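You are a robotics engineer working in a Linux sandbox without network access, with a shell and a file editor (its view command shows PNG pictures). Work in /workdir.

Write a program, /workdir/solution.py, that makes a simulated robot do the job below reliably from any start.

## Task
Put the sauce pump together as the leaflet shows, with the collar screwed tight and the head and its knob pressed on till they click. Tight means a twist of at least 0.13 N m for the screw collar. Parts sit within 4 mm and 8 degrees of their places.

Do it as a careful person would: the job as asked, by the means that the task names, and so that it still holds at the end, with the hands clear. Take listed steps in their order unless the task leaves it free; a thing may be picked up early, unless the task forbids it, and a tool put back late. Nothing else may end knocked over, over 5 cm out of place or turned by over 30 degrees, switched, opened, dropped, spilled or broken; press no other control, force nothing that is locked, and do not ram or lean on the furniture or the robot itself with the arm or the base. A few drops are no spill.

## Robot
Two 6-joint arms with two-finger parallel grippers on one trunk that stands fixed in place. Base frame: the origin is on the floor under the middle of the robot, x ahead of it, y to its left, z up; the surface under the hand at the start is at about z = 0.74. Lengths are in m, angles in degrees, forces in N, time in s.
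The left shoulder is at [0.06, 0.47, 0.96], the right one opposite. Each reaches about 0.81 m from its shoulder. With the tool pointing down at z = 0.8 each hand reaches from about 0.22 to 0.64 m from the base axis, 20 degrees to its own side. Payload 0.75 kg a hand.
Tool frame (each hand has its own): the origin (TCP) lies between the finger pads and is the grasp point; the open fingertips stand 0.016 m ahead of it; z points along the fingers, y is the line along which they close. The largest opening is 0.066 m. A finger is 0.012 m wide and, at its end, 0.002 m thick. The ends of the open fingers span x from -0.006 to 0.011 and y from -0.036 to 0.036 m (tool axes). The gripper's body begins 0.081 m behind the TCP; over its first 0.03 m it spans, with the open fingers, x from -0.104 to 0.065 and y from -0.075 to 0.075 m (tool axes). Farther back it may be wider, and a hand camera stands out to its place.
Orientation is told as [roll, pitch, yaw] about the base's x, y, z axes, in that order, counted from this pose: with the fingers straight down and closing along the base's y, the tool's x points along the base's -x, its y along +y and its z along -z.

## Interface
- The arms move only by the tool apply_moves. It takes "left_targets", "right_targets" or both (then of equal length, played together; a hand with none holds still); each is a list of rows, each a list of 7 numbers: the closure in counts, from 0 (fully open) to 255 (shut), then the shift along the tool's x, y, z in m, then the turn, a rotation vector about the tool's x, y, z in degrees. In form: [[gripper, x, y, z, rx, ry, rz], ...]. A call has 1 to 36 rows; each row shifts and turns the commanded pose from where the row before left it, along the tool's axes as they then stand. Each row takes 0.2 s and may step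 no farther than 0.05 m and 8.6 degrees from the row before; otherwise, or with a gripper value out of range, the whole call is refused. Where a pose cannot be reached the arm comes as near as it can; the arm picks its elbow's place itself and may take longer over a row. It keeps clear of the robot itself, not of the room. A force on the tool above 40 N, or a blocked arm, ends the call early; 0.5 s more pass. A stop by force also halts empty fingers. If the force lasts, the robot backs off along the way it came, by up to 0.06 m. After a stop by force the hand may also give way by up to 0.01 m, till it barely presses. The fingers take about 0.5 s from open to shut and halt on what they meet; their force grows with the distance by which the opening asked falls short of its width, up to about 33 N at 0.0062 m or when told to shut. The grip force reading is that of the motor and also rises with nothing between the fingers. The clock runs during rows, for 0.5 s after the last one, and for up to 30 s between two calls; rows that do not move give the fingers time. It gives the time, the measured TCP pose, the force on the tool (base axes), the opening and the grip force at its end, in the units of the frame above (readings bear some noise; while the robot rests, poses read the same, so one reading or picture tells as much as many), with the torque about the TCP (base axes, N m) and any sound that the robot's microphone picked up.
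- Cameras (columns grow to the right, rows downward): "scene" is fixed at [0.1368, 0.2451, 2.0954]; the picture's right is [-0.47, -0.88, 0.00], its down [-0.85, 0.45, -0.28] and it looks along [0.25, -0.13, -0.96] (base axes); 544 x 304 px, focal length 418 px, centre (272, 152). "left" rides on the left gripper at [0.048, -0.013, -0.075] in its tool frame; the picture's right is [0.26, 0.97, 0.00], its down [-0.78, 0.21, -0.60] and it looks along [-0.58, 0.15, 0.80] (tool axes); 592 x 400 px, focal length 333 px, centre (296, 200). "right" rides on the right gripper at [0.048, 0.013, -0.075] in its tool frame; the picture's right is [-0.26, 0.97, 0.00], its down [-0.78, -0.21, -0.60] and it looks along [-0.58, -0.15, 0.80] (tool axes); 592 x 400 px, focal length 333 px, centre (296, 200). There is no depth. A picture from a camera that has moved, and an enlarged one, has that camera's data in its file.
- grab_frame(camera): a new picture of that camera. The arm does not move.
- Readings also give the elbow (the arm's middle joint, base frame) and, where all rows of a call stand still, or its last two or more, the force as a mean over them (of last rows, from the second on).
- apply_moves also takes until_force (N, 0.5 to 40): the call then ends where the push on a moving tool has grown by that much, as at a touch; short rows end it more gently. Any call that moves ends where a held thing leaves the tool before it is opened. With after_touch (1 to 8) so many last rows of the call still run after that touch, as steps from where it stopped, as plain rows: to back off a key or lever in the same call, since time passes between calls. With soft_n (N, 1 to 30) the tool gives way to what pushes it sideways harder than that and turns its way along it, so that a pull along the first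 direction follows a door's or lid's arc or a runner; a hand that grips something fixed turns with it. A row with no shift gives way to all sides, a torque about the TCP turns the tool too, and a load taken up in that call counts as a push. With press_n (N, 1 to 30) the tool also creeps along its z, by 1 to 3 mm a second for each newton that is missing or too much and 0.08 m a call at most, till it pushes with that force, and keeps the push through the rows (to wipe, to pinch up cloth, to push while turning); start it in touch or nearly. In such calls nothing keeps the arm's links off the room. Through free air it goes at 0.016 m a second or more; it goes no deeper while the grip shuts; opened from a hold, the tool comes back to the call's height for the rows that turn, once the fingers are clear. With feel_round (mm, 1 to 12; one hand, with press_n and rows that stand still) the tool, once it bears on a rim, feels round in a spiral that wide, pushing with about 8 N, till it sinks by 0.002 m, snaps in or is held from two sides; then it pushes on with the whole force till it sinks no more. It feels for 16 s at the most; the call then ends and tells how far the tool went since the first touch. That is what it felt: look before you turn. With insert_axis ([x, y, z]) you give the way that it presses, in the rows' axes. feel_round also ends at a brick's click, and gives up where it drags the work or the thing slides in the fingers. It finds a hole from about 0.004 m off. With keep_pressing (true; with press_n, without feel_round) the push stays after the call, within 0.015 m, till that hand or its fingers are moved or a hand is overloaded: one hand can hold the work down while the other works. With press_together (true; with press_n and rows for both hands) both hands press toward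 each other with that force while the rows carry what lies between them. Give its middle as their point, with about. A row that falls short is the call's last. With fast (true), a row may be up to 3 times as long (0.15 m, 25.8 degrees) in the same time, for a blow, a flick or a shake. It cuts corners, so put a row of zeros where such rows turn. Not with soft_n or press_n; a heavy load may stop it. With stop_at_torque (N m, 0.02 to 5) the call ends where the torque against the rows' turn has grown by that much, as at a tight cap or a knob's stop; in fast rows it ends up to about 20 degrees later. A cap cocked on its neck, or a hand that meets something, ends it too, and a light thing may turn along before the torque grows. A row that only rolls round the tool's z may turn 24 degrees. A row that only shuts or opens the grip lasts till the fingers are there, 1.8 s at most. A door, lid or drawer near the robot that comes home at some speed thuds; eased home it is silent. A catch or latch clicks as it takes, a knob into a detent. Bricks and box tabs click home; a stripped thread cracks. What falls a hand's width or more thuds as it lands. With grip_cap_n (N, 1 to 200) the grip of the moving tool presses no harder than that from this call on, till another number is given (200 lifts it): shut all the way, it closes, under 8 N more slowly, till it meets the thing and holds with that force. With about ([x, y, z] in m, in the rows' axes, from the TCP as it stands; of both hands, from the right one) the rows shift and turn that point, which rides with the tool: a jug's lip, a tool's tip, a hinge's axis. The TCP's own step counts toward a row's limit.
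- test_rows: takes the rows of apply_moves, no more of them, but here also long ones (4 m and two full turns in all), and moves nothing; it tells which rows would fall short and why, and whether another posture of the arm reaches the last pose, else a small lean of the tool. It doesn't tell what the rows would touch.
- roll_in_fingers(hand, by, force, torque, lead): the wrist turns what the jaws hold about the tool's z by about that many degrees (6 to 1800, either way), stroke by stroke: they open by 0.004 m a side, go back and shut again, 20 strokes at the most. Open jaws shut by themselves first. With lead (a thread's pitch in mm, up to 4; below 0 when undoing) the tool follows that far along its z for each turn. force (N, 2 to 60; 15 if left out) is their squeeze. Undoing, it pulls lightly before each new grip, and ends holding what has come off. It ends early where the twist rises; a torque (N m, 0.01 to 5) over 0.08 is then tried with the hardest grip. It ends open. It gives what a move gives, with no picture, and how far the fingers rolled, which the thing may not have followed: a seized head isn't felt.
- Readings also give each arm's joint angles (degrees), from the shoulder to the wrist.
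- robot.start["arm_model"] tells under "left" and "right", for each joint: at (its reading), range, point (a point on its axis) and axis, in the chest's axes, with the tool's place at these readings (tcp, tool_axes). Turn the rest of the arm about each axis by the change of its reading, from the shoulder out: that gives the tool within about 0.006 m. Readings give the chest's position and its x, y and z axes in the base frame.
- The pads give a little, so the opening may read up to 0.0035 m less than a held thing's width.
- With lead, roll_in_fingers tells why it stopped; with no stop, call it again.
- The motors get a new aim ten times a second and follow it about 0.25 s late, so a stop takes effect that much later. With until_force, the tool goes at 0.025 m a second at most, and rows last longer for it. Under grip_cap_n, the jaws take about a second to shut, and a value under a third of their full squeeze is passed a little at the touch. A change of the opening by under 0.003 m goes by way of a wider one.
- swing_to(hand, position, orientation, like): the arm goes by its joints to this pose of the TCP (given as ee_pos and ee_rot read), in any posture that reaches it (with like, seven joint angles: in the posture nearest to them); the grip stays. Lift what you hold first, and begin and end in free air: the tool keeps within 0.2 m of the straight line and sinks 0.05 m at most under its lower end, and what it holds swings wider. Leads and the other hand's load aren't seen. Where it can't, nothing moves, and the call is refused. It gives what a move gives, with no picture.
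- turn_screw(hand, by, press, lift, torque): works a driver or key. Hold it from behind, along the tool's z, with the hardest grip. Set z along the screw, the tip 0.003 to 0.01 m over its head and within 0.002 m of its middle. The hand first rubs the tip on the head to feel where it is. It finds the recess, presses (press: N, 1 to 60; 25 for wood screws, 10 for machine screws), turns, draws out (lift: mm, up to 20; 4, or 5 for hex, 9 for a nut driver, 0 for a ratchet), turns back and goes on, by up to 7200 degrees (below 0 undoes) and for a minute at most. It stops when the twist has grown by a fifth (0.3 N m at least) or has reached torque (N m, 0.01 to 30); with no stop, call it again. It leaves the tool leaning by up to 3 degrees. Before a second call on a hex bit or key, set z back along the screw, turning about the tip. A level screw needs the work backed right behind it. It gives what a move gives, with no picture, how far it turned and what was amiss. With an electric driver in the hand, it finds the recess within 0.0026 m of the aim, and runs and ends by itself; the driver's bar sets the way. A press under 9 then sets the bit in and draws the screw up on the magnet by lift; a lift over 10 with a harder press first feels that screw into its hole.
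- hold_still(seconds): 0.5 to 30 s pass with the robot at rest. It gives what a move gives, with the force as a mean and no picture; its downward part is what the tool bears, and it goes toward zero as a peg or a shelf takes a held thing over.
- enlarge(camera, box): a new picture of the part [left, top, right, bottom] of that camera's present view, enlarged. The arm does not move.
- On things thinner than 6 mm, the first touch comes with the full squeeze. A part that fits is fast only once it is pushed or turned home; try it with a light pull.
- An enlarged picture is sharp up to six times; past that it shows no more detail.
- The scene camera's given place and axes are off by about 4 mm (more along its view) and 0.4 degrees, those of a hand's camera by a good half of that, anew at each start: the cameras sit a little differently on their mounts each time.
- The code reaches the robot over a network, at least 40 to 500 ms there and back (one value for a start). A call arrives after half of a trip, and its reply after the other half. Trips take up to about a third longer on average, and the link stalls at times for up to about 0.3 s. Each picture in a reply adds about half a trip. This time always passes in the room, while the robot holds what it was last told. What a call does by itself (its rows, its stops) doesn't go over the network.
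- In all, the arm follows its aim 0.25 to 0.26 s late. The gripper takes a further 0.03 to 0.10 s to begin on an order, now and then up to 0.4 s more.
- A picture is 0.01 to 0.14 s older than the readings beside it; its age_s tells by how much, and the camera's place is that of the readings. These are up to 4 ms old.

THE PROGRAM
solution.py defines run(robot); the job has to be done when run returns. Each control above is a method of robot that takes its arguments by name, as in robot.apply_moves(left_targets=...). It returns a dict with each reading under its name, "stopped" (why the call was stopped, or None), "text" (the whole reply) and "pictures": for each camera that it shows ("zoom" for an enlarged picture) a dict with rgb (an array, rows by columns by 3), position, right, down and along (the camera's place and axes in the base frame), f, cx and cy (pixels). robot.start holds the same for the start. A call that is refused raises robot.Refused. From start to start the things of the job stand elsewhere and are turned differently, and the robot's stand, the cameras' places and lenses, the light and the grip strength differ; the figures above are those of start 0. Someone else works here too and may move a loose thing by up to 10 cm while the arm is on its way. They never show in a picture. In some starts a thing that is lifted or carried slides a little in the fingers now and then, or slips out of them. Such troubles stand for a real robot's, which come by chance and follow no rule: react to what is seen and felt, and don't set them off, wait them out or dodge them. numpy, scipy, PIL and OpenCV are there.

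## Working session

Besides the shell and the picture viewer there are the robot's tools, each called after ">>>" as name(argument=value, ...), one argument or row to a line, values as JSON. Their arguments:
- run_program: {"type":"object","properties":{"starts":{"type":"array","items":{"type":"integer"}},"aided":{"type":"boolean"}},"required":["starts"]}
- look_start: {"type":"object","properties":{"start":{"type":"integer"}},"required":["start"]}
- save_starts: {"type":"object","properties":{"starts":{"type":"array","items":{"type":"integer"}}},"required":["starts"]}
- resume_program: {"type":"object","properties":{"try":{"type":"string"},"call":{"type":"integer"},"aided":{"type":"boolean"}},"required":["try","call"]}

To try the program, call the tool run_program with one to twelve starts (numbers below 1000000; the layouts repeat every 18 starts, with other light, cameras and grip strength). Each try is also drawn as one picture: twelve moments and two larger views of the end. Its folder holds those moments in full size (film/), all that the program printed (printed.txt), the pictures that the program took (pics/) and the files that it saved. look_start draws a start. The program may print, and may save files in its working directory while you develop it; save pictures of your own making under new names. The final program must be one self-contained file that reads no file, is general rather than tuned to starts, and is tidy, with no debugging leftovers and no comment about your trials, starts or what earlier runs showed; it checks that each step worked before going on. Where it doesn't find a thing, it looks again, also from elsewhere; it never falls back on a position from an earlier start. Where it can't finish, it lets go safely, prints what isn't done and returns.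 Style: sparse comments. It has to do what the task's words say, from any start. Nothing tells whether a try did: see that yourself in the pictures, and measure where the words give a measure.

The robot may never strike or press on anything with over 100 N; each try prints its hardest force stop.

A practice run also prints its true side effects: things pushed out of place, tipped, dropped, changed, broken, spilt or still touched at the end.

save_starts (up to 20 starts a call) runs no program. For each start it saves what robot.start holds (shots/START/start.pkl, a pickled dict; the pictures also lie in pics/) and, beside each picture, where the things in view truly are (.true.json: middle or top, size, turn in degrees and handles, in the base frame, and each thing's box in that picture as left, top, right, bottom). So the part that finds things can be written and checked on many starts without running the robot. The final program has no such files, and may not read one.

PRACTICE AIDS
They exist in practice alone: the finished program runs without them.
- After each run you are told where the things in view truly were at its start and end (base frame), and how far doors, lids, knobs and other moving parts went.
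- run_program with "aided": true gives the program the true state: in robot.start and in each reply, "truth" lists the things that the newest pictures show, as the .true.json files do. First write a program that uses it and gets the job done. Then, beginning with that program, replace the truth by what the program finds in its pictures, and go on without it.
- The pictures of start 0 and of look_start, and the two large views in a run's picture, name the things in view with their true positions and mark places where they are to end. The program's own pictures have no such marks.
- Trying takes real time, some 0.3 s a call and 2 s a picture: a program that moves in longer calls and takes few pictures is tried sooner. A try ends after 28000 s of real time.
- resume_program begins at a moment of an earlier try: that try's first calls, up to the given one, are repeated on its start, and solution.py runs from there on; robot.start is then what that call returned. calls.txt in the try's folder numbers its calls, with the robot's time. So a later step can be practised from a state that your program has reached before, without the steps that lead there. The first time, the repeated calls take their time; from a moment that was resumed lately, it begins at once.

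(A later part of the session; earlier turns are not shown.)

```bash
cd /workdir && cat src/f_plan.py; sed -n 40,100p src/zdebug.py; cat src/dbg.py
```

```text
# ---------------------------------------------------------------- planning

# Height at which a part is gripped, how far ahead of the TCP that lies, and its width there.
GRIPS = {"barrel": (0.1065, 0.010, 0.0316), "ball": (0.008, 0.0115, 0.016), "spring": (0.052, 0.008, 0.022),
         "plunger": (0.085, 0.008, 0.012), "collar": (0.019, 0.004, 0.058), "head": (0.018, 0.005, 0.03),
         "knob": (0.012, 0.0105, 0.04), "crock": (0.1, 0.006, 0.048)}
# What a part goes into or onto, and its height over the crock's foot when it is let go.
SEATS = {"barrel": ("crock", 0.016), "ball": ("barrel", 0.131), "spring": ("barrel", 0.097),
         "plunger": ("barrel", 0.091), "collar": ("plunger", 0.1), "head": ("plunger", 0.171), "knob": ("head", 0.198)}
# Height over the crock's foot at which it comes to rest.
HOME = {"crock": 0, "barrel": 0.016, "ball": 0.022, "spring": 0.028, "plunger": 0.088, "collar": 0.099, "head": 0.172,
        "knob": 0.198}
# Squat parts right themselves when they are let go at a lean.
SQUAT = ("collar", "head", "knob")
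HOVER = 0.022
NO_WAY = (np.inf, None, None)


def posture_cost(q):
    if not allowed(q):
        return np.inf
    margin = np.minimum(q - JOINT_LOW, JOINT_HIGH - q) / [15, 15, 28, 20, 26, 20]
    return (q[3] / 90) ** 2 + (q[5] / 120) ** 2 + 4 * (np.maximum(1 - margin, 0) ** 2).sum()


def open_gap(name):
    return min(GRIPS[name][2] + 0.02, OPENING)


def feasible(ways):
    return sorted((way for way in ways if way[0][0] < np.inf), key=lambda way: way[0][0])


def holds(name, upright):
    """Ways to have the part in the fingers, as its pose in the tool's frame."""
    height, ahead, _ = GRIPS[name]
    azimuths = (-48, -32, -16, 0, 16, 32, 48, 156, 168, 180, 192, 204) if name == "head" else (0,)
    tilts = [10, 20, 27, 32, 37, 42, 47, 52, 58, 65]
    if upright:
        ways = product([height], tilts, azimuths, [0])
    else:
        ways = [*product([height], [*tilts, *range(72, 170 if name in SQUAT else 91, 6)], azimuths, (0, 180))]
        if name == "head":
            ways += product([0.007], (82, 90, 98), (-105, -90, -75, 75, 90, 105), (0, 180))
        elif name not in SQUAT:
            ways += product(SHAPES[name].height * np.array([0.3, 0.55]), range(54, 135, 9), [0], (0, 180))
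    return [Thing(name, ahead * UP - height * R[2], R.T)
            for height, tilt, azimuth, roll in ways for R in [tilted(azimuth, tilt) @ spin(2, roll)]]


def pinch(held):
    """The point on a held part's axis that lies between the pads."""
    return held.own(GRIPS[held.name][1] * UP) * UP


def alike(thing):
    """The poses that can't be told from this one."""
    if thing.name == "head":
        return [thing]
    return [Thing(thing.name, thing.p, thing.R @ spin(2, yaw)) for yaw in range(0, 360, 10)]


class Room:
    """What a hand must keep clear of: things, hands, the table, the leaflet, the dish, the wall, the robot's stand."""

    def __init__(self, table, things, hands=()):
        self.table = table
        self.points = np.concatenate([t.at(t.shape.cloud) for t in things] + [hand.cloud() for hand in hands])

    def clearance(self, hand, held=None):
        X = hand.corners()
        X = X[(X - hand.p) @ hand.R[:, 2] < 0]
        clear = hand.distance(self.points[norm(self.points - hand.p + 0.1 * hand.R[:, 2]) < 0.2])
        if held:
            load = held.moved(hand.p, hand.R)
            P, radius = load.own(self.points), norm(load.shape.corners[:, :2]).max()
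            half = load.shape.height / 2
            clear = min(clear, np.maximum(norm(P[:, :2]) - radius, abs(P[:, 2] - half) - half).min())
            X = np.r_[X, load.at(load.shape.corners)]
        (x, y, z), board = X.T, self.table.board
        return min(clear, (z - self.table.height(X)).min(), (board[0] + 0.175 + 0.3 * (z - TABLE_Z) - x).min(),
                   (0.63 - y).min(), np.maximum(x - 0.188, z - 0.833).min(),
                   np.maximum(y - board[1] + 0.4, z - 0.78).min())

    def tool_for(self, thing, held, R):
        """Where the TCP goes for this hold, kept up off the table, and by how much it had to be raised."""
        point = pinch(held)
        p = thing.at(point) - R @ held.at(point)
        tips = p + np.array(box((-0.005, 0.005), np.array([-0.5, 0.5]) * open_gap(thing.name), (0.016,))) @ R.T
        raised = max((self.table.height(tips) + 0.0025 - tips[:, 2]).max(), 0)
        return p + raised * UP, raised

    def handle(self, arm, held, poses, rise=0.05):
        """The best way to have the hand at one of the part's poses, with room to come and go: cost, pose, tool axes."""
        options = []
        for pose in poses:
            R = pose.R @ held.R.T
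            if abs(R[2, 1]) < 0.5 and R[2, 2] < 0.1:
                p, raised = self.tool_for(pose, held, R)
                cost = posture_cost(arm.solve(p, R)) if raised < 0.005 else np.inf
                options.append((cost + 200 * raised + 20 * R[2, 1] ** 2, pose, p, R))
        best = NO_WAY
        for cost, pose, p, R in sorted(options, key=first):
            if cost >= best[0]:
                break
            stops = [p, p + rise * UP, p - 0.05 * R[:, 2] + 0.01 * UP]
            cost += sum(posture_cost(arm.solve(stop, R)) for stop in stops[1:]) / 4
            if cost < best[0]:
                clear = min(self.clearance(Hand(arm.side, stop, R, open_gap(pose.name))) for stop in stops)
                if clear > 0.003:
                    best = min(best, (cost + 4 * max(1 - clear / 0.022, 0) ** 2, pose, R), key=first)
        return best

    def cheapest(self, ways, poses):
        """Of these ways to hold a part, the best that also serves at one of the poses: cost, arm, hold, tool axes."""
        best = NO_WAY
        for way, arm, held in ways:
            if way[0] < best[0]:
                best = min(best, (way[0] + self.handle(arm, held, poses)[0], arm, held, way[2]), key=first)
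        return best


class Planner:
    """Chooses the arm and the hold for a part and, where one move won't do, a place to set it down in between."""

    def __init__(self, table, arms):
        self.table, self.arms = table, arms
        self.front, self.failed, self.reserved = 180, [], []

    def room(self, name, snug=False):
        """The surroundings of a part that is handled; snug leaves out what the fingers come close to at its seat."""
        near = {"barrel", "collar", "head"} & set(self.table.stack) if snug else ()
        return Room(self.table, [thing for thing in self.table.others(name) if thing.name not in near])

    def seat(self, name):
        return Thing(name, self.table.things["crock"].p + SEATS[name][1] * UP, spin(2, self.front))

    def seating(self, arm, held):
        seat, (base, height), room = self.seat(held.name), SEATS[held.name], self.room(held.name, True)
        rise = HOME[base] + SHAPES[base].height + HOVER + 0.02 - height
        if pinch(held)[2] < GRIPS[held.name][0] - 0.015:
            return NO_WAY
        if held.name != "head":
            return room.handle(arm, held, alike(seat), rise)
        turned = [(off, room.handle(arm, held, [seat.moved(0, spin(2, off), seat.p)], rise)) for off in range(-20, 21, 10)]
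        return min([(cost + (off / 20) ** 2, pose, R) for off, (cost, pose, R) in turned], key=first)

    def waysides(self, name, lean=0):
        """Poses with that lean on free patches of the board, the patches that both arms reach well first."""
        points = Room(self.table, self.table.others(name) + self.reserved).points[::3, :2]
        spots = [spot for spot in self.table.bare if norm(points - spot[:2]).min() > 0.055]
        spots.sort(key=lambda spot: max(norm(spot - shoulder(side)) for side in (1, -1)))
        chosen, shape = [], SHAPES[name]
        for spot in spots:
            if all(norm(spot - other) > (0.09 if lean else 0.05) for other in chosen):
                chosen.append(spot)
        turns = [spin(2, yaw) @ spin(0, side) for yaw in range(0, 360 if lean or name == "head" else 1, 30)
                 for side in ({lean, -lean} if name == "head" else {lean})]
        poses = [self.table.set_down(Thing(name, spot - R @ shape.middle, R)) for spot in chosen[:5 if lean else 12] for R in turns]
        return [pose for pose in poses for X in [pose.at(shape.corners[::11])]
                if norm(points[:, None] - X[:, :2]).min() > 0.025 and self.table.beyond(X).max() < 0.005]

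    def wayside(self, arm):
        """The best pose, as nearly upright as may be, in which to set down what the arm holds."""
        name, room = arm.held.name, self.room(arm.held.name)
        for lean in (0, 28, 90, 140) if name in SQUAT else (0, 90):
            cost, pose = min([(room.handle(arm, arm.held, alike(pose))[0], pose) for pose in self.waysides(name, lean)],
                             key=first, default=NO_WAY[:2])
            if cost < np.inf:
                return pose
        raise Trouble("the %s can't be set down as it is held" % name)

    def onward(self, arm):
        """Where to set down a part that can't go to its seat as it is held, or None if it can."""
        return None if self.seating(arm, arm.held)[0] < np.inf else self.wayside(arm)

    def picks(self, thing):
        """The ways to grip a thing where it is."""
        room = self.room(thing.name)
        return feasible((room.handle(arm, held, alike(thing)), arm, held)
                        for arm in self.arms for held in holds(thing.name, thing.axis[2] > 0.7))

    def stopovers(self, name, lean):
        """Poses to set a part down in, each with the cost of going on from there, the cheapest first."""
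        room = self.room(name)
        ends = feasible((self.seating(arm, held), arm, held) for arm in self.arms for held in holds(name, lean < 45))
        return sorted([(min(room.cheapest(ends, alike(self.table.settled(pose)))[0], 30) + 2 + lean / 10, pose)
                       for pose in self.waysides(name, lean)], key=first)

    def plan(self, thing):
        """Returns the arm, the hold, the tool's axes for the grip, and the pose to set it down in (None: its seat)."""
        room = self.room(thing.name)
        picks = [((cost + 3 * sum(name == thing.name and by is arm and norm(rotvec(R @ S.T)) < 0.2
                                  for name, by, S in self.failed), pose, R), arm, held)
                 for (cost, pose, R), arm, held in self.picks(thing)]
        cost, *choice = min([(way[0] + self.seating(arm, held)[0], arm, held, way[2], None)
                             for way, arm, held in picks], key=first, default=NO_WAY)
        for lean in (0,) if thing.axis[2] > 0.7 else (0, 28, 90) if thing.name in SQUAT else (0, 90):
            for onward, pose in self.stopovers(thing.name, lean) if picks and cost > 6 + lean / 10 else ():
                if onward >= cost:
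                    break
                there, *way = room.cheapest(picks, alike(pose))
                if onward + there < cost:
                    cost, choice = onward + there, [*way, pose]
        if cost == np.inf:
            raise Trouble("no way to grip the %s" % thing.name)
        self.cost = cost
        return choice

    def lugging(self, name, goal):
        """The best way to draw the crock to the goal by that part, without turning it: cost, arm, tool axes."""
        crock, picks = self.table.things["crock"], self.picks(self.table.things[name])
        self.table.note(crock.moved(goal - crock.p))
        room = self.room(name)
        self.table.note(crock)
        return min([(cost + room.handle(arm, held, [pose.moved(goal - crock.p)])[0], arm, R)
                    for (cost, pose, R), arm, held in picks], key=first, default=NO_WAY)

    def berth(self, thing):
        """Where to stand the crock to get at a part behind it, or None if that is not needed or of no help."""
        def effort():
            return min([way[0] for way, _, _ in self.picks(thing)], default=np.inf)

        crock, best = self.table.things["crock"], (effort() - 3, None)
        if best[0] > 6:
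            points = Room(self.table, [t for t in self.table.things.values() if t.name not in self.table.stack]).points
            near = min(norm((points - crock.p)[:, :2]).min(), 0.07)
            for far, way in product((0.05, 0.075, 0.1), np.radians(range(0, 360, 45))):
                path = np.linspace(crock.p, crock.p + around(far, 0, way), 4)[1:]
                if self.table.beyond(path).max() < -0.062 and norm((points[:, None] - path)[..., :2]).min() > max(near, 0.055):
                    self.table.note(crock.moved(path[-1] - crock.p))
                    best = min(best, (effort() + 20 * far, path[-1]), key=first)
            self.table.note(crock)
        return best[1]
    def sight(s,arm,name,earlier=()):
        v=Plain.sight(s,arm,name,earlier); say(s,' sight',name,arm.name,len(v),'%.2f'%s.merit,tru(s,s.things[name])); return v
    def grasp(s,arm,thing,p,R):
        Plain.grasp(s,arm,thing,p,R); say(s,' grasp',thing.name,'tilt %.0f cost %.1f gap %.1f'%(angle(arm.held.axis,-UP),s.planner.cost,arm.gap*1000),np.round(arm.q))
    def find_in_hand(s,arm,views):
        b=arm.held; Plain.find_in_hand(s,arm,views); say(s,'  in hand',np.round(s.merit,2),mm(arm.held.middle-b.middle),'%.1f'%arm.held.turn_from(b))
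    def measure(s,arm,views):
        Plain.measure(s,arm,views); n=arm.held.name; on=SEATS[n][0]
        say(s,' measure',np.round(s.shares,2),'tip',mm(arm.carried().p-s.things[on].top),'mid',mm(arm.carried().middle-s.things[on].middle),'t%.1f'%angle(arm.carried().axis,UP),'true',rel(s,n,on))
    def enter(s,arm):
        top=s.things[SEATS[arm.held.name][0]].top; a=arm.carried().p-top; r=Plain.enter(s,arm); say(s,' enter',r,mm(a),mm(arm.carried().p-top),arm.sounds); return r
    def lower(s,arm,R):
        try: Plain.lower(s,arm,R)
        finally: say(s,' lowered',arm.held.name,mm(arm.carried().p-s.planner.seat(arm.held.name).p),arm.reply[arm.name+'_wrist_force'],arm.sounds,'sep %.0f'%angle(s.pair[0][2],s.pair[1][2]))
    def inside(s,name):
        r=Plain.inside(s,name); say(s,'CHECK',name,r,'%.2f'%s.merit,'true',rel(s,name,'crock')); return r
    def seated(s,name):
        s.high=0; r=None
        try: r=Plain.seated(s,name); return r
        finally: say(s,'CHECK',name,r,np.round(s.merit,2),'high %.1f'%(s.high*1000),'true',rel(s,name,'crock'),'crock %.2f'%s.crock_share,tru(s,s.things['crock']))
    ms=''
    def twist(s,arm,*a):
        r=Plain.twist(s,arm,*a); Job.ms+=' %.2f'%arm.reply[arm.name+'_moment'][2]+'!'*r; return r
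    def find_collar(s,arm):
        s.stroked(arm); r=Plain.find_collar(s,arm); Job.ms='%.2f high %.1f m'%(s.merit,r[1]*1000); return r
    def screw(s):
        try: Plain.screw(s)
        finally: s.stroked(None)
    def set_down(s,arm,goal):
        Plain.set_down(s,arm,goal); say(s,' set down',goal.name,goal.p,'lean %.0f'%angle(goal.axis,UP))
    def move_crock(s,goal):
        try: Plain.move_crock(s,goal)
        finally: say(s,' moved crock',goal,s.things['crock'].p,tru(s,s.things['crock']),s.robot.truth.get('crock',{}).get('yaw'))
    def install(s,arm):
        n=arm.held.name
        if n in STRESS:
            STRESS.remove(n); follow=arm.follow
            def dropping(path,force=None):
                del arm.follow
                k=max(int(len(path)*RNG.uniform(.35,.8)),1); follow(path[:k]); arm.grip=0; follow(path[k:k+3] or path[-1:]); say(s,'DROP',n,arm.p); arm.fingers(0,4); raise Trouble('dropped')
            arm.follow=dropping
        Plain.install(s,arm)
    def widest_turn(s):
        r=Plain.widest_turn(s); say(s,' turn',r[0].name,np.round(r[1:])); return r
    def stroked(s,arm):
        T=s.robot.truth
        if Job.ms: say(s,' stroke',Job.ms,*([T['crock']['centre'][:2],T['crock']['yaw'],wrap(T['collar']['yaw']-T['crock']['yaw'])] if 'collar' in T else [])); Job.ms=''
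    def find_front(s):
        try: Plain.find_front(s)
        finally: say(s,' front',s.planner.front,np.round(s.ends),s.robot.truth.get('crock',{}).get('yaw'),s.robot.truth.get('collar',{}).get('yaw'),tru(s,s.things['crock']))
    def spout_error(s):
        e=Plain.spout_error(s); say(s,' spout %.1f %.2f'%(e,s.merit),tru(s,s.things['head'])); return e
plain_run=run
def run(robot):
    robot=Logged(robot); t0=_time.time(); c0=_time.process_time()
    try: plain_run(robot)
    except Exception: print(traceback.format_exc())
    finally:
        robot.save(); keep(); print('END calls',len(robot.log),'pics',robot.pics,'real %.0f cpu %.0f'%(_time.time()-t0,_time.process_time()-c0))


import pickle, time as _time, builtins
_out=open('dbg.txt','w')
def print(*a,**k): builtins.print(*a,file=_out,flush=True)
CAP=800
class Logged:
    def __init__(s,robot): s._r=robot; s.start=robot.start; s.Refused=robot.Refused; s.log=[]; s.truth={}; s.pics=0; s.note(robot.start)
    def note(s,r):
        for t in r.get('truth',[]): s.truth[t['name'].split()[-1]]=t
    def __getattr__(s,n):
        def f(**k):
            if len(s.log)>CAP: raise RuntimeError('CAP')
            try: r=getattr(s._r,n)(**k)
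            except s.Refused as e: print('   REFUSED',n,e); raise
            s.log.append((n,k,{a:({c:{x:y for x,y in p.items() if x!='rgb'} for c,p in b.items()} if a=='pictures' else b) for a,b in r.items() if a!='text'}))
            s.note(r); s.pics+=len(r.get('pictures',{}))
            ex={a:b for a,b in r.items() if any(w in a for w in ('heard','reach','stopped ','short'))}
            if ex: print('   [%d]'%len(s.log),str(ex)[:130])
            return r
        return f
    def save(s): pickle.dump(s.log,open('log.pkl','wb'))
    def T(s,n): t=s.truth[n]; return '%s %s yaw %s tilt %s'%(n,t['centre'],t['yaw'],t['tilt'])
np.set_printoptions(precision=4,suppress=True,linewidth=160,)
def mm(v): return '('+' '.join('%.1f'%x for x in np.ravel(v)*1000)+')'
```

```bash
cd /workdir && cat src/a_core.py
```

```text
"""Puts the sauce pump together: barrel, ball, spring, plunger, collar, head, knob."""
from itertools import product, takewhile

import cv2
import numpy as np
from scipy.optimize import least_squares
from scipy.spatial import ConvexHull
from scipy.spatial.transform import Rotation

UP = np.array([0.0, 0.0, 1.0])
TABLE_Z = 0.74
BOARD_Z = 0.75
BOARD_HALF = np.array([0.159, 0.379])


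class Trouble(Exception):
    """A step did not work; it may be tried again."""


def norm(v):
    return np.linalg.norm(v, axis=-1)


def unit(v):
    v = np.asarray(v, float)
    return v / np.maximum(norm(v), 1e-12)[..., None]


def wrap(deg):
    return (deg + 180) % 360 - 180


def heading(v):
    return np.degrees(np.arctan2(v[1], v[0]))


def angle(a, b):
    return np.degrees(np.arccos(np.clip(unit(a) @ unit(b), -1, 1)))


def rot(vec):
    return cv2.Rodrigues(np.asarray(vec, float))[0]


def rotvec(R):
    return Rotation.from_matrix(R).as_rotvec()


def spin(axis, deg):
    return rot(np.eye(3)[axis] * np.radians(deg))


def grid(half, step, axes):
    ticks = np.arange(-round(half / step), round(half / step) + 1) * step
    return np.stack(np.meshgrid(*[ticks] * len(axes)), -1).reshape(-1, len(axes)) @ np.array(axes, float)


# ---------------------------------------------------------------- kinematics

DOWN = np.diag([-1.0, 1.0, -1.0])
FLANGE = np.array([[0.0, 0, 1], [0, 1, 0], [-1, 0, 0]])
UPPER, FORE, HAND, BEND = np.hypot(0.3, 0.06), 0.3, 0.2, np.arctan2(0.06, 0.3)
STIFFNESS = np.radians([43, 265, 227, 10, 37, 10.4])
JOINT_LOW = np.array([-100, -60, 26, -160, 9, -165])
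JOINT_HIGH = np.array([130, 66, 160, 160, 116, 165])
OPENING = 0.066


def shoulder(side):
    return np.array([0.06, 0.47 * side, 0.96])


def tilted(azimuth, tilt):
    """Tool axes with the fingers raised by tilt from straight down, pointing toward azimuth."""
    return spin(2, azimuth) @ spin(1, -tilt) @ DOWN


def forward(side, q):
    """Tool position and axes, and a point on and the direction of each joint's axis."""
    a = spin(2, -side * q[0])
    b = a @ spin(1, q[1])
    c = b @ spin(1, q[2] - 90)
    d = c @ spin(0, -side * q[3])
    e = d @ spin(1, q[4])
    f = e @ spin(0, -side * q[5])
    base = shoulder(side)
    elbow = base + b @ [0.06, 0, 0.3]
    wrist = elbow + FORE * c[:, 0]
    points = np.array([base, base, elbow, wrist, wrist, wrist])
    axes = np.array([-side * UP, a[:, 1], a[:, 1], -side * c[:, 0], d[:, 1], -side * e[:, 0]])
    return wrist + HAND * f[:, 0], f @ FLANGE, points, axes


def inverse(side, p, R):
    w = p - HAND * R[:, 2] - shoulder(side)
    c = (w @ w - UPPER ** 2 - FORE ** 2) / (2 * UPPER * FORE)
    if abs(c) > 1:
        return None
    e = np.arccos(c)
    lean = np.arctan2(norm(w[:2]), w[2]) - np.arctan2(FORE * np.sin(e), UPPER + FORE * np.cos(e))
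    q1, q2 = np.degrees([lean - BEND, e + BEND])
    m = (spin(2, heading(w)) @ spin(1, q1 + q2 - 90)).T @ R @ FLANGE.T
    q3, q4, q5 = np.degrees([np.arctan2(m[1, 0], -m[2, 0]), np.arccos(np.clip(m[0, 0], -1, 1)),
                             np.arctan2(m[0, 1], m[0, 2])])
    return np.array([-side * heading(w), q1, q2, -side * q3, q4, -side * q5])


def allowed(q):
    return q is not None and (q > JOINT_LOW).all() and (q < JOINT_HIGH).all()


def closure(gap):
    return int(np.clip(round(255 * (1 - gap / OPENING)), 0, 255))


class Arm:
    """One arm, commanded by its joints, with its friction and its reading errors taken out."""

    def __init__(self, robot, name):
        self.robot, self.name = robot, name
        self.side = 1 if name == "left" else -1
        self.errors = np.zeros(18)
        self.lens_R = spin(2, -14.8 * self.side) @ np.array([[0, -0.802, -0.5973], [1, 0, 0], [0, -0.5973, 0.802]])
        self.lens_R = Rotation.from_matrix(self.lens_R).as_matrix()
        self.lens_p = np.array([0.045, -0.0127 * self.side, -0.075])
        self.mount_p, self.mount_R = self.lens_p, self.lens_R
        self.grip, self.aim, self.held, self.sounds = 0, None, None, ""
        self.way, self.adrift = np.zeros(6), False
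        self.bias = np.zeros((2, 6))
        self.read(robot.start)
        start = View(robot.start["pictures"][name], 1)
        self.told_p = np.array([0.0476, -0.0126 * self.side, -0.0751])
        self.told_shift, self.told_R = start.p - self.p - self.R @ self.told_p, self.R.T @ start.R
        self.gain = None

    def read(self, reply):
        self.reply = reply
        self.gap = reply[self.name + "_finger_gap"]
        R = Rotation.from_euler("xyz", reply[self.name + "_ee_rot"], degrees=True).as_matrix() @ DOWN
        self.set_reading(np.array(reply[self.name + "_ee_pos"]), R)

    def set_reading(self, p, R):
        q = inverse(self.side, p, R)
        self.q = np.delete(self.reply[self.name + "_joint angles"], 2) if q is None else q
        self.p, self.R = self.pose(self.q)

    def camera(self, q, errors=None):
        e = self.errors if errors is None else errors
        p, R = forward(self.side, q + e[:6])[:2]
        base, lean = shoulder(self.side), rot(np.radians(e[15:18]))
        p = base + lean @ (p + R @ (self.lens_p + e[6:9] / 1000) - base) + e[9:12] / 1000
        return p, lean @ R @ rot(np.radians(e[12:15])) @ self.lens_R

    def pose(self, q):
        p, R = self.camera(q)
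        R = R @ self.mount_R.T
        return p - R @ self.mount_p, R

    def solve(self, p, R):
        e = self.errors
        base, lean = shoulder(self.side), rot(-np.radians(e[15:18]))
        F = lean @ R @ self.mount_R @ self.lens_R.T @ rot(-np.radians(e[12:15]))
        eye = base + lean @ (p + R @ self.mount_p - e[9:12] / 1000 - base)
        q = inverse(self.side, eye - F @ (self.lens_p + e[6:9] / 1000), F)
        return None if q is None else q - e[:6]

    def aim_for(self, q, way, force=None):
        """The command under which joints that move the given way come to rest at q."""
        p, _, points, axes = forward(self.side, q)
        reach = norm(points[2:4, :2] - points[0, :2]) * np.sign([q[1] + 11.3, 1])
        load = 11.0 * reach[0] + 8.5 * reach[1] + 3.3 * (norm(p[:2] - points[0, :2]) - reach[1])
        low = np.array([-0.13, 0.05 * load, 0.15, -0.1, -0.2, -0.2]) + self.bias[0]
        high = np.array([0.11, 0.4 + 0.3 * load, 0.7, 0.25, 0.25, 0.2]) + self.bias[1]
        aim = q - (low + high) / 2 + way * (high - low) / 2
        if force is not None:
            aim = aim + (axes * np.cross(p - points, force)).sum(1) / STIFFNESS
        return aim

    def swing(self, q):
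        aim = self.aim_for(q, np.zeros(6))
        p, R = forward(self.side, aim)[:2]
        rpy = Rotation.from_matrix(R @ DOWN).as_euler("xyz", degrees=True)
        try:
            self.read(self.robot.swing_to(hand=self.name, position=p.tolist(), orientation=rpy.tolist(),
                                          like=np.insert(aim, 2, 0).tolist()))
        except self.robot.Refused:
            raise Trouble("the %s arm finds no way" % self.name)
        self.aim, self.way, self.adrift = aim, np.zeros(6), bool(self.reply["stopped"])
        self.must(self.reply["stopped"])

    def play(self, aims, **options):
        """Runs through joint commands, one to a row. Returns why it stopped, or None."""
        if self.adrift:  # Rows are relative, and a stop leaves the command somewhere unknown.
            self.swing(self.q)
        rows = []
        p0, R0 = forward(self.side, self.aim)[:2]
        for aim in aims:
            p1, R1 = forward(self.side, aim)[:2]
            turn = rotvec(R0.T @ R1)
            n = int(max(norm(p1 - p0) / 0.045, np.degrees(norm(turn)) / 8)) + 1
            for k in range(n):
                shift = (R0 @ rot(turn * k / n)).T @ (p1 - p0) / n
                rows.append([self.grip] + shift.tolist() + np.degrees(turn / n).tolist())
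            p0, R0 = p1, R1
        self.aim = aims[-1]
        for k in range(0, len(rows), 36):
            self.read(self.robot.apply_moves(**{self.name + "_targets": rows[k:k + 36]}, **options))
            self.sounds += str(self.reply.get("heard", ""))
            stop = self.reply["stopped"] or next((key for key in self.reply if "out of reach" in key), None)
            if stop:
                self.adrift = True
                return stop
        return None

    def must(self, stop):
        if stop:
            raise Trouble("the %s arm stopped: %s" % (self.name, stop))
        if self.slipped():
            raise Trouble("the %s has left the fingers" % self.held.name)

    def slipped(self):
        return self.held and abs(self.gap - GRIPS[self.held.name][2]) > 0.007

    def lead(self, path, force=None):
        """The commands that take the joints along the path while the tool pushes with that force."""
        aims, last = [], self.q
        if any(q is None for q in path):
            raise Trouble("the %s arm does not reach" % self.name)
        for q in path:
            self.way = np.clip(self.way + (q - last) / [0.04, 0.08, 0.06, 0.15, 0.12, 0.15], -1, 1)
            aims.append(self.aim_for(q, self.way, force))
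            last = q
        return aims

    def follow(self, path, force=None):
        return self.play(self.lead(path, force))

    def straight(self, p, R, step=0.012):
        p0, R0 = self.p, self.R
        turn = rotvec(R @ R0.T)
        n = int(max(norm(p - p0) / step, np.degrees(norm(turn)) / 4)) + 1
        return [self.solve(p0 + (p - p0) * k / n, rot(turn * k / n) @ R0) for k in range(1, n + 1)]

    def line(self, p, R=None, step=0.012, force=None):
        self.must(self.follow(self.straight(p, self.R if R is None else R, step), force))

    def backed(self, q, far):
        """Postures that take the hand from q up and back by that far, as long as the arm reaches."""
        p, R = self.pose(q)
        path = [self.solve(p + s * unit(UP - 0.4 * R[:, 2]), R) for s in np.arange(0.022, far, 0.022)]
        return [q, *takewhile(allowed, path)]

    def sweep(self, q, rise, leave, come):
        """Joint path to q: it backs off by leave, swings with the shoulder raised by rise, and comes in from come."""
        (*out, a), (*home, b) = self.backed(self.q, leave), self.backed(q, come)
        far = max(norm(self.pose(b)[0] - self.pose(a)[0]) / 0.035, (abs(b - a) / [4, 4, 5, 9, 6, 9]).max())
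        s = np.linspace(0, 1, int(far + rise / 2) + 4)
        path = a + (b - a) * (s * s * (3 - 2 * s))[:, None]
        path[:, 1] = np.maximum(path[:, 1] - rise * abs(np.sin(np.pi * s)) ** 1.5, JOINT_LOW[1])
        return [*out, *path, *home[::-1]]

    def stroke(self, p, R, tip=np.zeros(3)):
        """Brings the tool's point tip near p. The joints stick, so it comes down there from a short run-up."""
        q = self.solve(p - R @ tip, R)
        lower = self.solve(p - R @ tip - 0.01 * UP, R)
        if q is None or lower is None:
            raise Trouble("the %s arm does not reach" % self.name)
        way = np.where(lower - q < -0.02, -1.0, 1.0)
        way[1] = 1
        back = way * [0.7, 3.5, 2.0, 1.3, 2.0, 1.3]
        for k in range(4):
            aim = self.aim_for(q, way)
            self.must(self.play([aim - back * s for s in (1, 1, 0.3, 0, 0)] + [self.aim_for(q, 0 * way)]))
            self.way = 0 * way
            self.bias[(way < 0).astype(int), range(6)] += np.clip(self.q - q, -0.6, 0.6) * 0.35
            self.bias = np.clip(self.bias, -0.7, 0.7)
            if norm(self.p + self.R @ tip - p) < 0.0022 + 0.0003 * k:
                break

    def settle(self, p, tip=np.zeros(3), tol=0.0005):
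        """Coaxes the tool's point tip over p, leaving the shoulder stuck where it is."""
        strain = np.zeros(6)
        for k in range(8):
            point = self.p + self.R @ tip
            if norm((p - point)[:2]) < tol * (1 + 0.08 * k):
                break
            _, _, points, axes = forward(self.side, self.q)
            slack = np.array([0.0002, 0.0002, 0.0012])
            J = np.radians(np.r_[(np.cross(axes, point - points) / slack).T, axes.T[:2] / np.radians(0.7),
                                 np.eye(6) / np.radians([0.4, 0.01, 0.6, 1, 1, 1])])
            step = np.linalg.lstsq(J, np.r_[(p - point) / slack, np.zeros(8)], rcond=None)[0]
            strain = 0.8 * strain + 0.6 * step
            aim = self.aim_for(self.q + step, np.zeros(6))
            self.must(self.play([aim + strain] * 3 + [aim]))

    def dip(self, depth):
        """Lowers the tool by the shoulder alone; friction keeps the other joints, and so the aim, as they are."""
        self.way = np.eye(6)[1]
        q = self.q + self.way * np.degrees(depth / norm((self.p - shoulder(self.side))[:2]))
        self.must(self.play([self.aim_for((self.q + q) / 2, self.way)] + [self.aim_for(q, self.way)] * 2))

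    def drift(self, p, depth):
        """How a point that rides with the tool moves in such a dip."""
        arm = p - shoulder(self.side)
        return depth * (unit(arm * [1, 1, 0]) * arm[2] / norm(arm[:2]) - UP)

    def rest(self):
        """Takes the strain off the joints, so that they stop creeping."""
        self.way = np.zeros(6)
        return self.play([self.aim_for(self.q, self.way)])

    def fingers(self, gap, rows=2, **options):
        self.grip = closure(gap)
        self.way = np.zeros(6)
        return self.play([self.aim_for(self.q, self.way)] * rows, **options)

    def facing(self, p):
        return heading(p - shoulder(self.side))

    def hand(self, pieces=6):
        return Hand(self.side, self.p, self.R, self.gap + 0.002 * (self.held is not None), pieces)

    def carried(self):
        return self.held.moved(self.p, self.R)

    def carry(self, thing):
        self.held = thing.moved(-self.p).moved(0, self.R.T)

    def look(self, target=None, size=None):
        """A picture from this hand, enlarged to show that size round the target if one is given."""
        if target is None:
            picture = self.robot.grab_frame(camera=self.name)["pictures"][self.name]
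        else:
            start = self.robot.start["pictures"][self.name]
            whole = np.array(start["rgb"].shape[1::-1])
            eye, R = self.camera(self.q)
            D = (target - eye) @ R
            span = whole * np.clip(start["f"] * size / D[2] / whole[1], 0.2, 1)
            corner = np.clip(whole / 2 + start["f"] * D[:2] / D[2] - span / 2, 0, whole - span)
            area = np.r_[corner, corner + span].astype(int).tolist()
            picture = self.robot.enlarge(camera=self.name, box=area)["pictures"]["zoom"]
        if self.gain is None:
            self.gain = colour_gain(picture["rgb"])
        view = View(picture, 1 if self.gain is None else self.gain)
        R = view.R @ self.told_R.T
        self.set_reading(view.p - self.told_shift - R @ self.told_p, R)
        view.q, view.gap, view.hands = self.q, self.gap, [self.hand(2)]
        view.p, view.R = self.camera(self.q)
        view.doubt = np.array([1, 1, 0.8, 0.2, 0.2, 0.2])
        return view

    def viewpoint(self, target, far, tilt, turn, inward=0.3):
        """Joints that show the target from that far, turned so far off the arm's line; inward is toward the fingers."""
        R = tilted(self.facing(target) + self.side * turn, tilt)
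        q = self.solve(target - R @ (far * unit([-inward, 0.08 * self.side, 0.95]) + self.mount_p), R)
        return q if allowed(q) else None

    def covers(self, q, X):
        """Which points the camera shows from that posture, with the fingers open."""
        eye, R = self.camera(q)
        D = (X - eye) @ R
        framed = (abs(D[:, :2]) < D[:, 2:] * [0.82, 0.55]).all(1)
        return framed & ~Hand(self.side, *self.pose(q), OPENING, 2).hides(X, eye, 0.001)
```

```bash
cd /workdir && cat src/e_find.py; cat ed.py; cat rep.sh rep2.sh; cat chk.py
```

```text
# ---------------------------------------------------------------- finding things

def first(pair):
    return pair[0]


def scan(view, thing, shifts, others=()):
    """For each shift: how much of the thing shows its colour, less how much of its surroundings does."""
    inside, outside, eye = [], [], thing.own(view.p)
    step = 0.002 + thing.shape.size / 10
    P, _, N, _ = map(np.concatenate, zip(*[e for p in thing.shape.pieces for e in p.edges(eye, step)]))
    sight = unit(P - eye)
    P = P + 0.003 * unit(N - sight * (N * sight).sum(1)[:, None])
    rim = thing.at(P[~thing.shape.hides(P + sight * 2 * thing.shape.size, eye)])
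    rim = rim[view.sees(rim)]
    for colour, P, N in thing.shape.skins:
        X, N = thing.at(P), N @ thing.R.T
        sight = unit(view.p - X)
        facing = (N * sight).sum(1)
        shows = facing > 0.3
        if colour == "chrome":
            colour, shows = "pale", shows & (2 * facing * N[:, 2] - sight[:, 2] > 0.1)
        X = (X + 0.0005 * N)[shows]
        X = X[unhidden(X, view.p, [thing, *others]) & view.sees(X)]
        for samples, points in ((inside, X[::len(X) // 80 + 1]), (outside, rim)):
            samples.append(view.at(view.likeness(colour), view.project(points + shifts[:, None])))
    inside, outside = np.concatenate(inside, 1), np.max(outside, 0)
    return inside.sum(1) / max(inside.shape[1], 5) - 0.6 * outside.sum(1) / max(outside.shape[1], 5)


def wrong_side(view, knob):
    """Whether the knob shows its dark hole where this pose has the dome, or the other way round."""
    eye = knob.own(view.p)
    level = 0.017 * (eye[2] > 0)
    X = [knob.at(P) for P in (level * UP + grid(0.006, 0.001, np.eye(3)[:2]), around(0.012, level, np.arange(20)))]
    middle, ring = (view.at(view.rgb[..., 0], view.project(points)) for points in X)
    hole = np.percentile(middle, 10) < 0.7 * np.median(ring)
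    return abs(unit(eye)[2]) > 0.45 and view.sees(X[0]).all() and hole == (eye[2] > 0)


def lies(name):
    """The ways in which a part can lie on a flat surface, the usual one first."""
    def all_round(R, span=360):
        return [spin(2, yaw) @ R for yaw in range(0, span, 12)]

    upright, upturned, lying = [np.eye(3)], [spin(0, 180)], all_round(spin(1, 90))
    return {"crock": [upright], "ball": [upright],
            "barrel": [upright, all_round(spin(1, 85.8))],
            "spring": [upright, all_round(spin(1, 90), 180)],
            "plunger": [upright, all_round(spin(1, 94.2))],
            "collar": [upright, upturned, lying, all_round(spin(1, 116.7))],
            "head": [all_round(np.eye(3)), all_round(spin(1, 8) @ spin(0, 90)),
                     all_round(spin(1, 8) @ spin(0, -90)), all_round(spin(1, 10) @ spin(0, 180))],
            "knob": [upright, upturned, lying]}[name]


class Table:
    """The board on the table, and what is known to stand there."""

    def __init__(self, board):
        self.board, self.things, self.stack = board, {}, ["crock"]
        self.mistaken, self.bare = [], []

    def beyond(self, X):
        """How far points lie outside the board's long and short edges."""
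        return abs((X[..., :2] - self.board[:2]) @ spin(2, self.board[2])[:2, :2]) - BOARD_HALF

    def height(self, X):
        return np.where(self.beyond(X).max(-1) < 0, BOARD_Z, TABLE_Z)

    def set_down(self, thing):
        X = thing.at(thing.shape.corners)
        return thing.moved(UP * (self.height(X) - X[:, 2]).max())

    def settled(self, thing):
        """How a part that is let go in this pose comes to rest."""
        R = frame(thing.axis).T @ thing.R if thing.axis[2] > 0.7 else thing.R
        return self.set_down(Thing(thing.name, thing.middle - R @ thing.shape.middle, R))

    def straddles(self, thing):
        """Whether it may be tipped over the board's edge."""
        cloud = thing.at(thing.shape.cloud)
        return self.beyond(cloud).max(1).min() < 0.002 and self.beyond(cloud.mean(0)).max() > -0.005

    def doubt(self, thing, shift=4):
        """How far the pose of a thing that rests here may be off."""
        if self.straddles(thing):
            return [shift, shift, 3, 8, 8, 8]
        lean = 0.3 if thing.axis[2] > 0.999 else 4
        return [shift, shift, 0.5 + lean / 3, lean, lean, 8]

    def leanings(self, thing):
        """The thing as it is and, at the board's edge, also tipped over that edge."""
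        guesses = [thing]
        if self.straddles(thing):
            k = self.beyond(thing.middle).argmax()
            outward = spin(2, self.board[2])[:, k] * np.sign(thing.middle[k] - self.board[k])
            guesses += [self.set_down(thing.moved(0, rot(np.cross(UP, outward) * np.radians(tip)), thing.middle))
                        for tip in (8, 16, 28)]
        return guesses

    def note(self, thing):
        """Keeps a thing's new pose; what is built on the crock goes along with it."""
        if thing.name == "crock" and "crock" in self.things:
            shift = (thing.p - self.things["crock"].p) * [1, 1, 0]
            self.things.update({n: t.moved(shift) for n, t in self.things.items() if n in self.stack})
        else:
            self.things[thing.name] = thing

    def others(self, name):
        return [thing for thing in self.things.values() if thing.name != name]

    def confirm(self, views, guesses, doubt=None):
        """Fits each guess to the pictures, and the best once more from all round. Returns its merit and pose."""
        def tried(guess):
            others = self.others(guess.name)
            (thing,), (share,) = fit(views, [(guess, guess.middle, self.doubt(guess) if doubt is None else doubt)], others)
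            colour = np.mean([scan(view, thing, np.zeros((1, 3)), others)[0] for view in views])
            whole = max(view.sees(thing.at(thing.shape.cloud)).mean() for view in views)
            faint = doubt is not None and thing.shape.pieces[-1].colour in ("chrome", "pale")
            if doubt is None and thing.name == "knob" and wrong_side(views[-1], thing):
                share *= 0.4
            return share * max(colour, 0.5 * faint) ** 0.5 * min(1, whole + 0.4), thing

        best = max(map(tried, guesses), key=first, default=(0, None))
        if best[0] > 0.2:
            best = max([best] + [tried(best[1].moved(around(0.002, 0, k * np.pi / 3))) for k in range(6)], key=first)
        return best

    def best_shift(self, view, thing, half, step):
        shifts = grid(half, step, np.eye(3)[:2])
        shifts[:, 2] = self.height(thing.middle + shifts) - thing.at(thing.shape.corners)[:, 2].min()
        score = scan(view, thing, shifts)
        score *= np.where(self.beyond(thing.middle + shifts)[:, 1] > 0.015, 0.6, 1)
        for name, spot in self.mistaken:
            score[norm(thing.middle + shifts - spot) < 0.02] *= 0.3 if name == thing.name else 1
        return score.max(), thing.moved(shifts[score.argmax()])

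    def search(self, view, name, spots):
        """Looks for a part round the spots, in every way that it can lie. Returns the best find's merit and pose."""
        shape, best = SHAPES[name], (0, None)
        colour = view.likeness(shape.pieces[0].colour.replace("chrome", "pale"))
        cell = grid(0.048, 0.002, np.eye(3)[:2]) + UP * 0.02
        spots = [spot for spot in spots if (view.at(colour, view.project(spot + cell)) > 0.7).sum() > 8]
        for lie in lies(name):
            peaks = [self.best_shift(view, self.set_down(Thing(name, spot - R @ shape.middle, R)), 0.04, 0.004)
                     for spot in spots for R in lie]
            guesses = []
            for _, thing in [peak for peak in sorted(peaks, key=first, reverse=True)[:6] if peak[0] > 0.15]:
                turned = [thing.moved(0, spin(2, yaw), thing.middle) for yaw in (0, -3, 3, -6, 6)[:len(lie)]]
                guesses += self.leanings(max((self.best_shift(view, t, 0.005, 0.001) for t in turned), key=first)[1])
            merit, thing = self.confirm([view], guesses)
            best = max(best, (merit * (1 if best[1] is None else 0.9), thing), key=first)
            if best[0] > 0.62:
                break
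        return best

    def blank(self, view, thing):
        """Takes a thing's colours out of a picture, so that nothing else is found there."""
        hull = cv2.convexHull(view.project(thing.at(thing.shape.corners)).round().astype(np.int32))
        for colour in ("red", "blue", "black", "cream", "pale"):
            cv2.fillConvexPoly(view.likeness(colour), hull, 0)

    def spots(self):
        return [np.array([self.board[0] + x, self.board[1] + y, BOARD_Z])
                for x in np.arange(-0.26, 0.15, 0.08) for y in np.arange(-0.4, 0.41, 0.08)]

    def find_bare(self, view):
        """Notes the patches of the board on which nothing shows."""
        r, g, b = cv2.split(view.rgb)
        green = (g - r > 0.04 * (g + r)) & (g > b)
        spots = np.append(self.board[:2], BOARD_Z) + grid(0.36, 0.02, np.eye(3)[:2])
        patch = grid(0.033, 0.003, np.eye(3)[:2])
        self.bare = [spot for spot in spots[self.beyond(spots).max(1) < -0.035]
                     if view.at(green, view.project(spot + patch)).mean() > 0.97]
import re
A,B,C,D,E,F,G,Z=['/workdir/src/%s.py'%n for n in 'a_core b_vision c_shapes d_calib e_find f_plan g_job zdebug'.split()]
def sub(f,a,b,n=1):
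    s=open(f).read(); assert s.count(a)==n,(f,a,s.count(a)); open(f,'w').write(s.replace(a,b))
def method(f,name,new):
    s=open(f).read()
    m=re.search(r'    def %s\(self.*?(?=\n    def |\n    # ----|\n\ndef |\n\nclass |\n    @|\Z)'%name,s,re.S); assert m,name
    open(f,'w').write(s[:m.start()]+(new.strip('\n')+'\n'+s[m.end():] if new else s[m.end()+1:]))
#!/bin/bash
for d in runs/$1_start*; do echo == $d; grep "trouble\|not done\|False\|None\|set down\|REFUSED\| spout\| front\|LACK\|moved crock\|Error\|END" $d/dbg.txt | cut -c1-150; done
#!/bin/bash
for d in runs/$1; do echo == $d; grep "trouble\|not done\|False\|None\|set down\|REFUSED\|DROP\| grasp\| sight\|survey\|LACK\|moved crock\|Error\|END" $d/dbg.txt | awk '/survey/{s=$1" survey"; for(i=1;i<=NF;i++) if($i~/T[0-9]/) s=s" "$(i-2)" "$(i-1)" "$i; print s; next}{print}' | uniq | cut -c1-150; done
import ast,builtins,sys
t=ast.parse(open('solution.py').read())
names={n.id for n in ast.walk(t) if isinstance(n,ast.Name) and isinstance(n.ctx,ast.Store)}|{n.name for n in ast.walk(t) if isinstance(n,(ast.FunctionDef,ast.ClassDef))}|{a.arg for n in ast.walk(t) if isinstance(n,ast.arguments) for a in n.args+([n.vararg] if n.vararg else [])+([n.kwarg] if n.kwarg else [])}|{(a.asname or a.name) for n in ast.walk(t) if isinstance(n,(ast.Import,ast.ImportFrom)) for a in n.names}|set(dir(builtins))|{n.name for n in ast.walk(t) if isinstance(n,ast.ExceptHandler)}
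print('undefined',{n.id for n in ast.walk(t) if isinstance(n,ast.Name) and n.id not in names})
used={n.id for n in ast.walk(t) if isinstance(n,ast.Name) and isinstance(n.ctx,ast.Load)}|{n.attr for n in ast.walk(t) if isinstance(n,ast.Attribute) and isinstance(n.ctx,ast.Load)}
print('unused',{n.name for n in ast.walk(t) if isinstance(n,(ast.FunctionDef,ast.ClassDef)) and n.name not in used}|{n.attr for n in ast.walk(t) if isinstance(n,ast.Attribute) and isinstance(n.ctx,ast.Store) and n.attr not in used}|{n.id for n in ast.walk(t) if isinstance(n,ast.Name) and isinstance(n.ctx,ast.Store) and n.id not in used})
```

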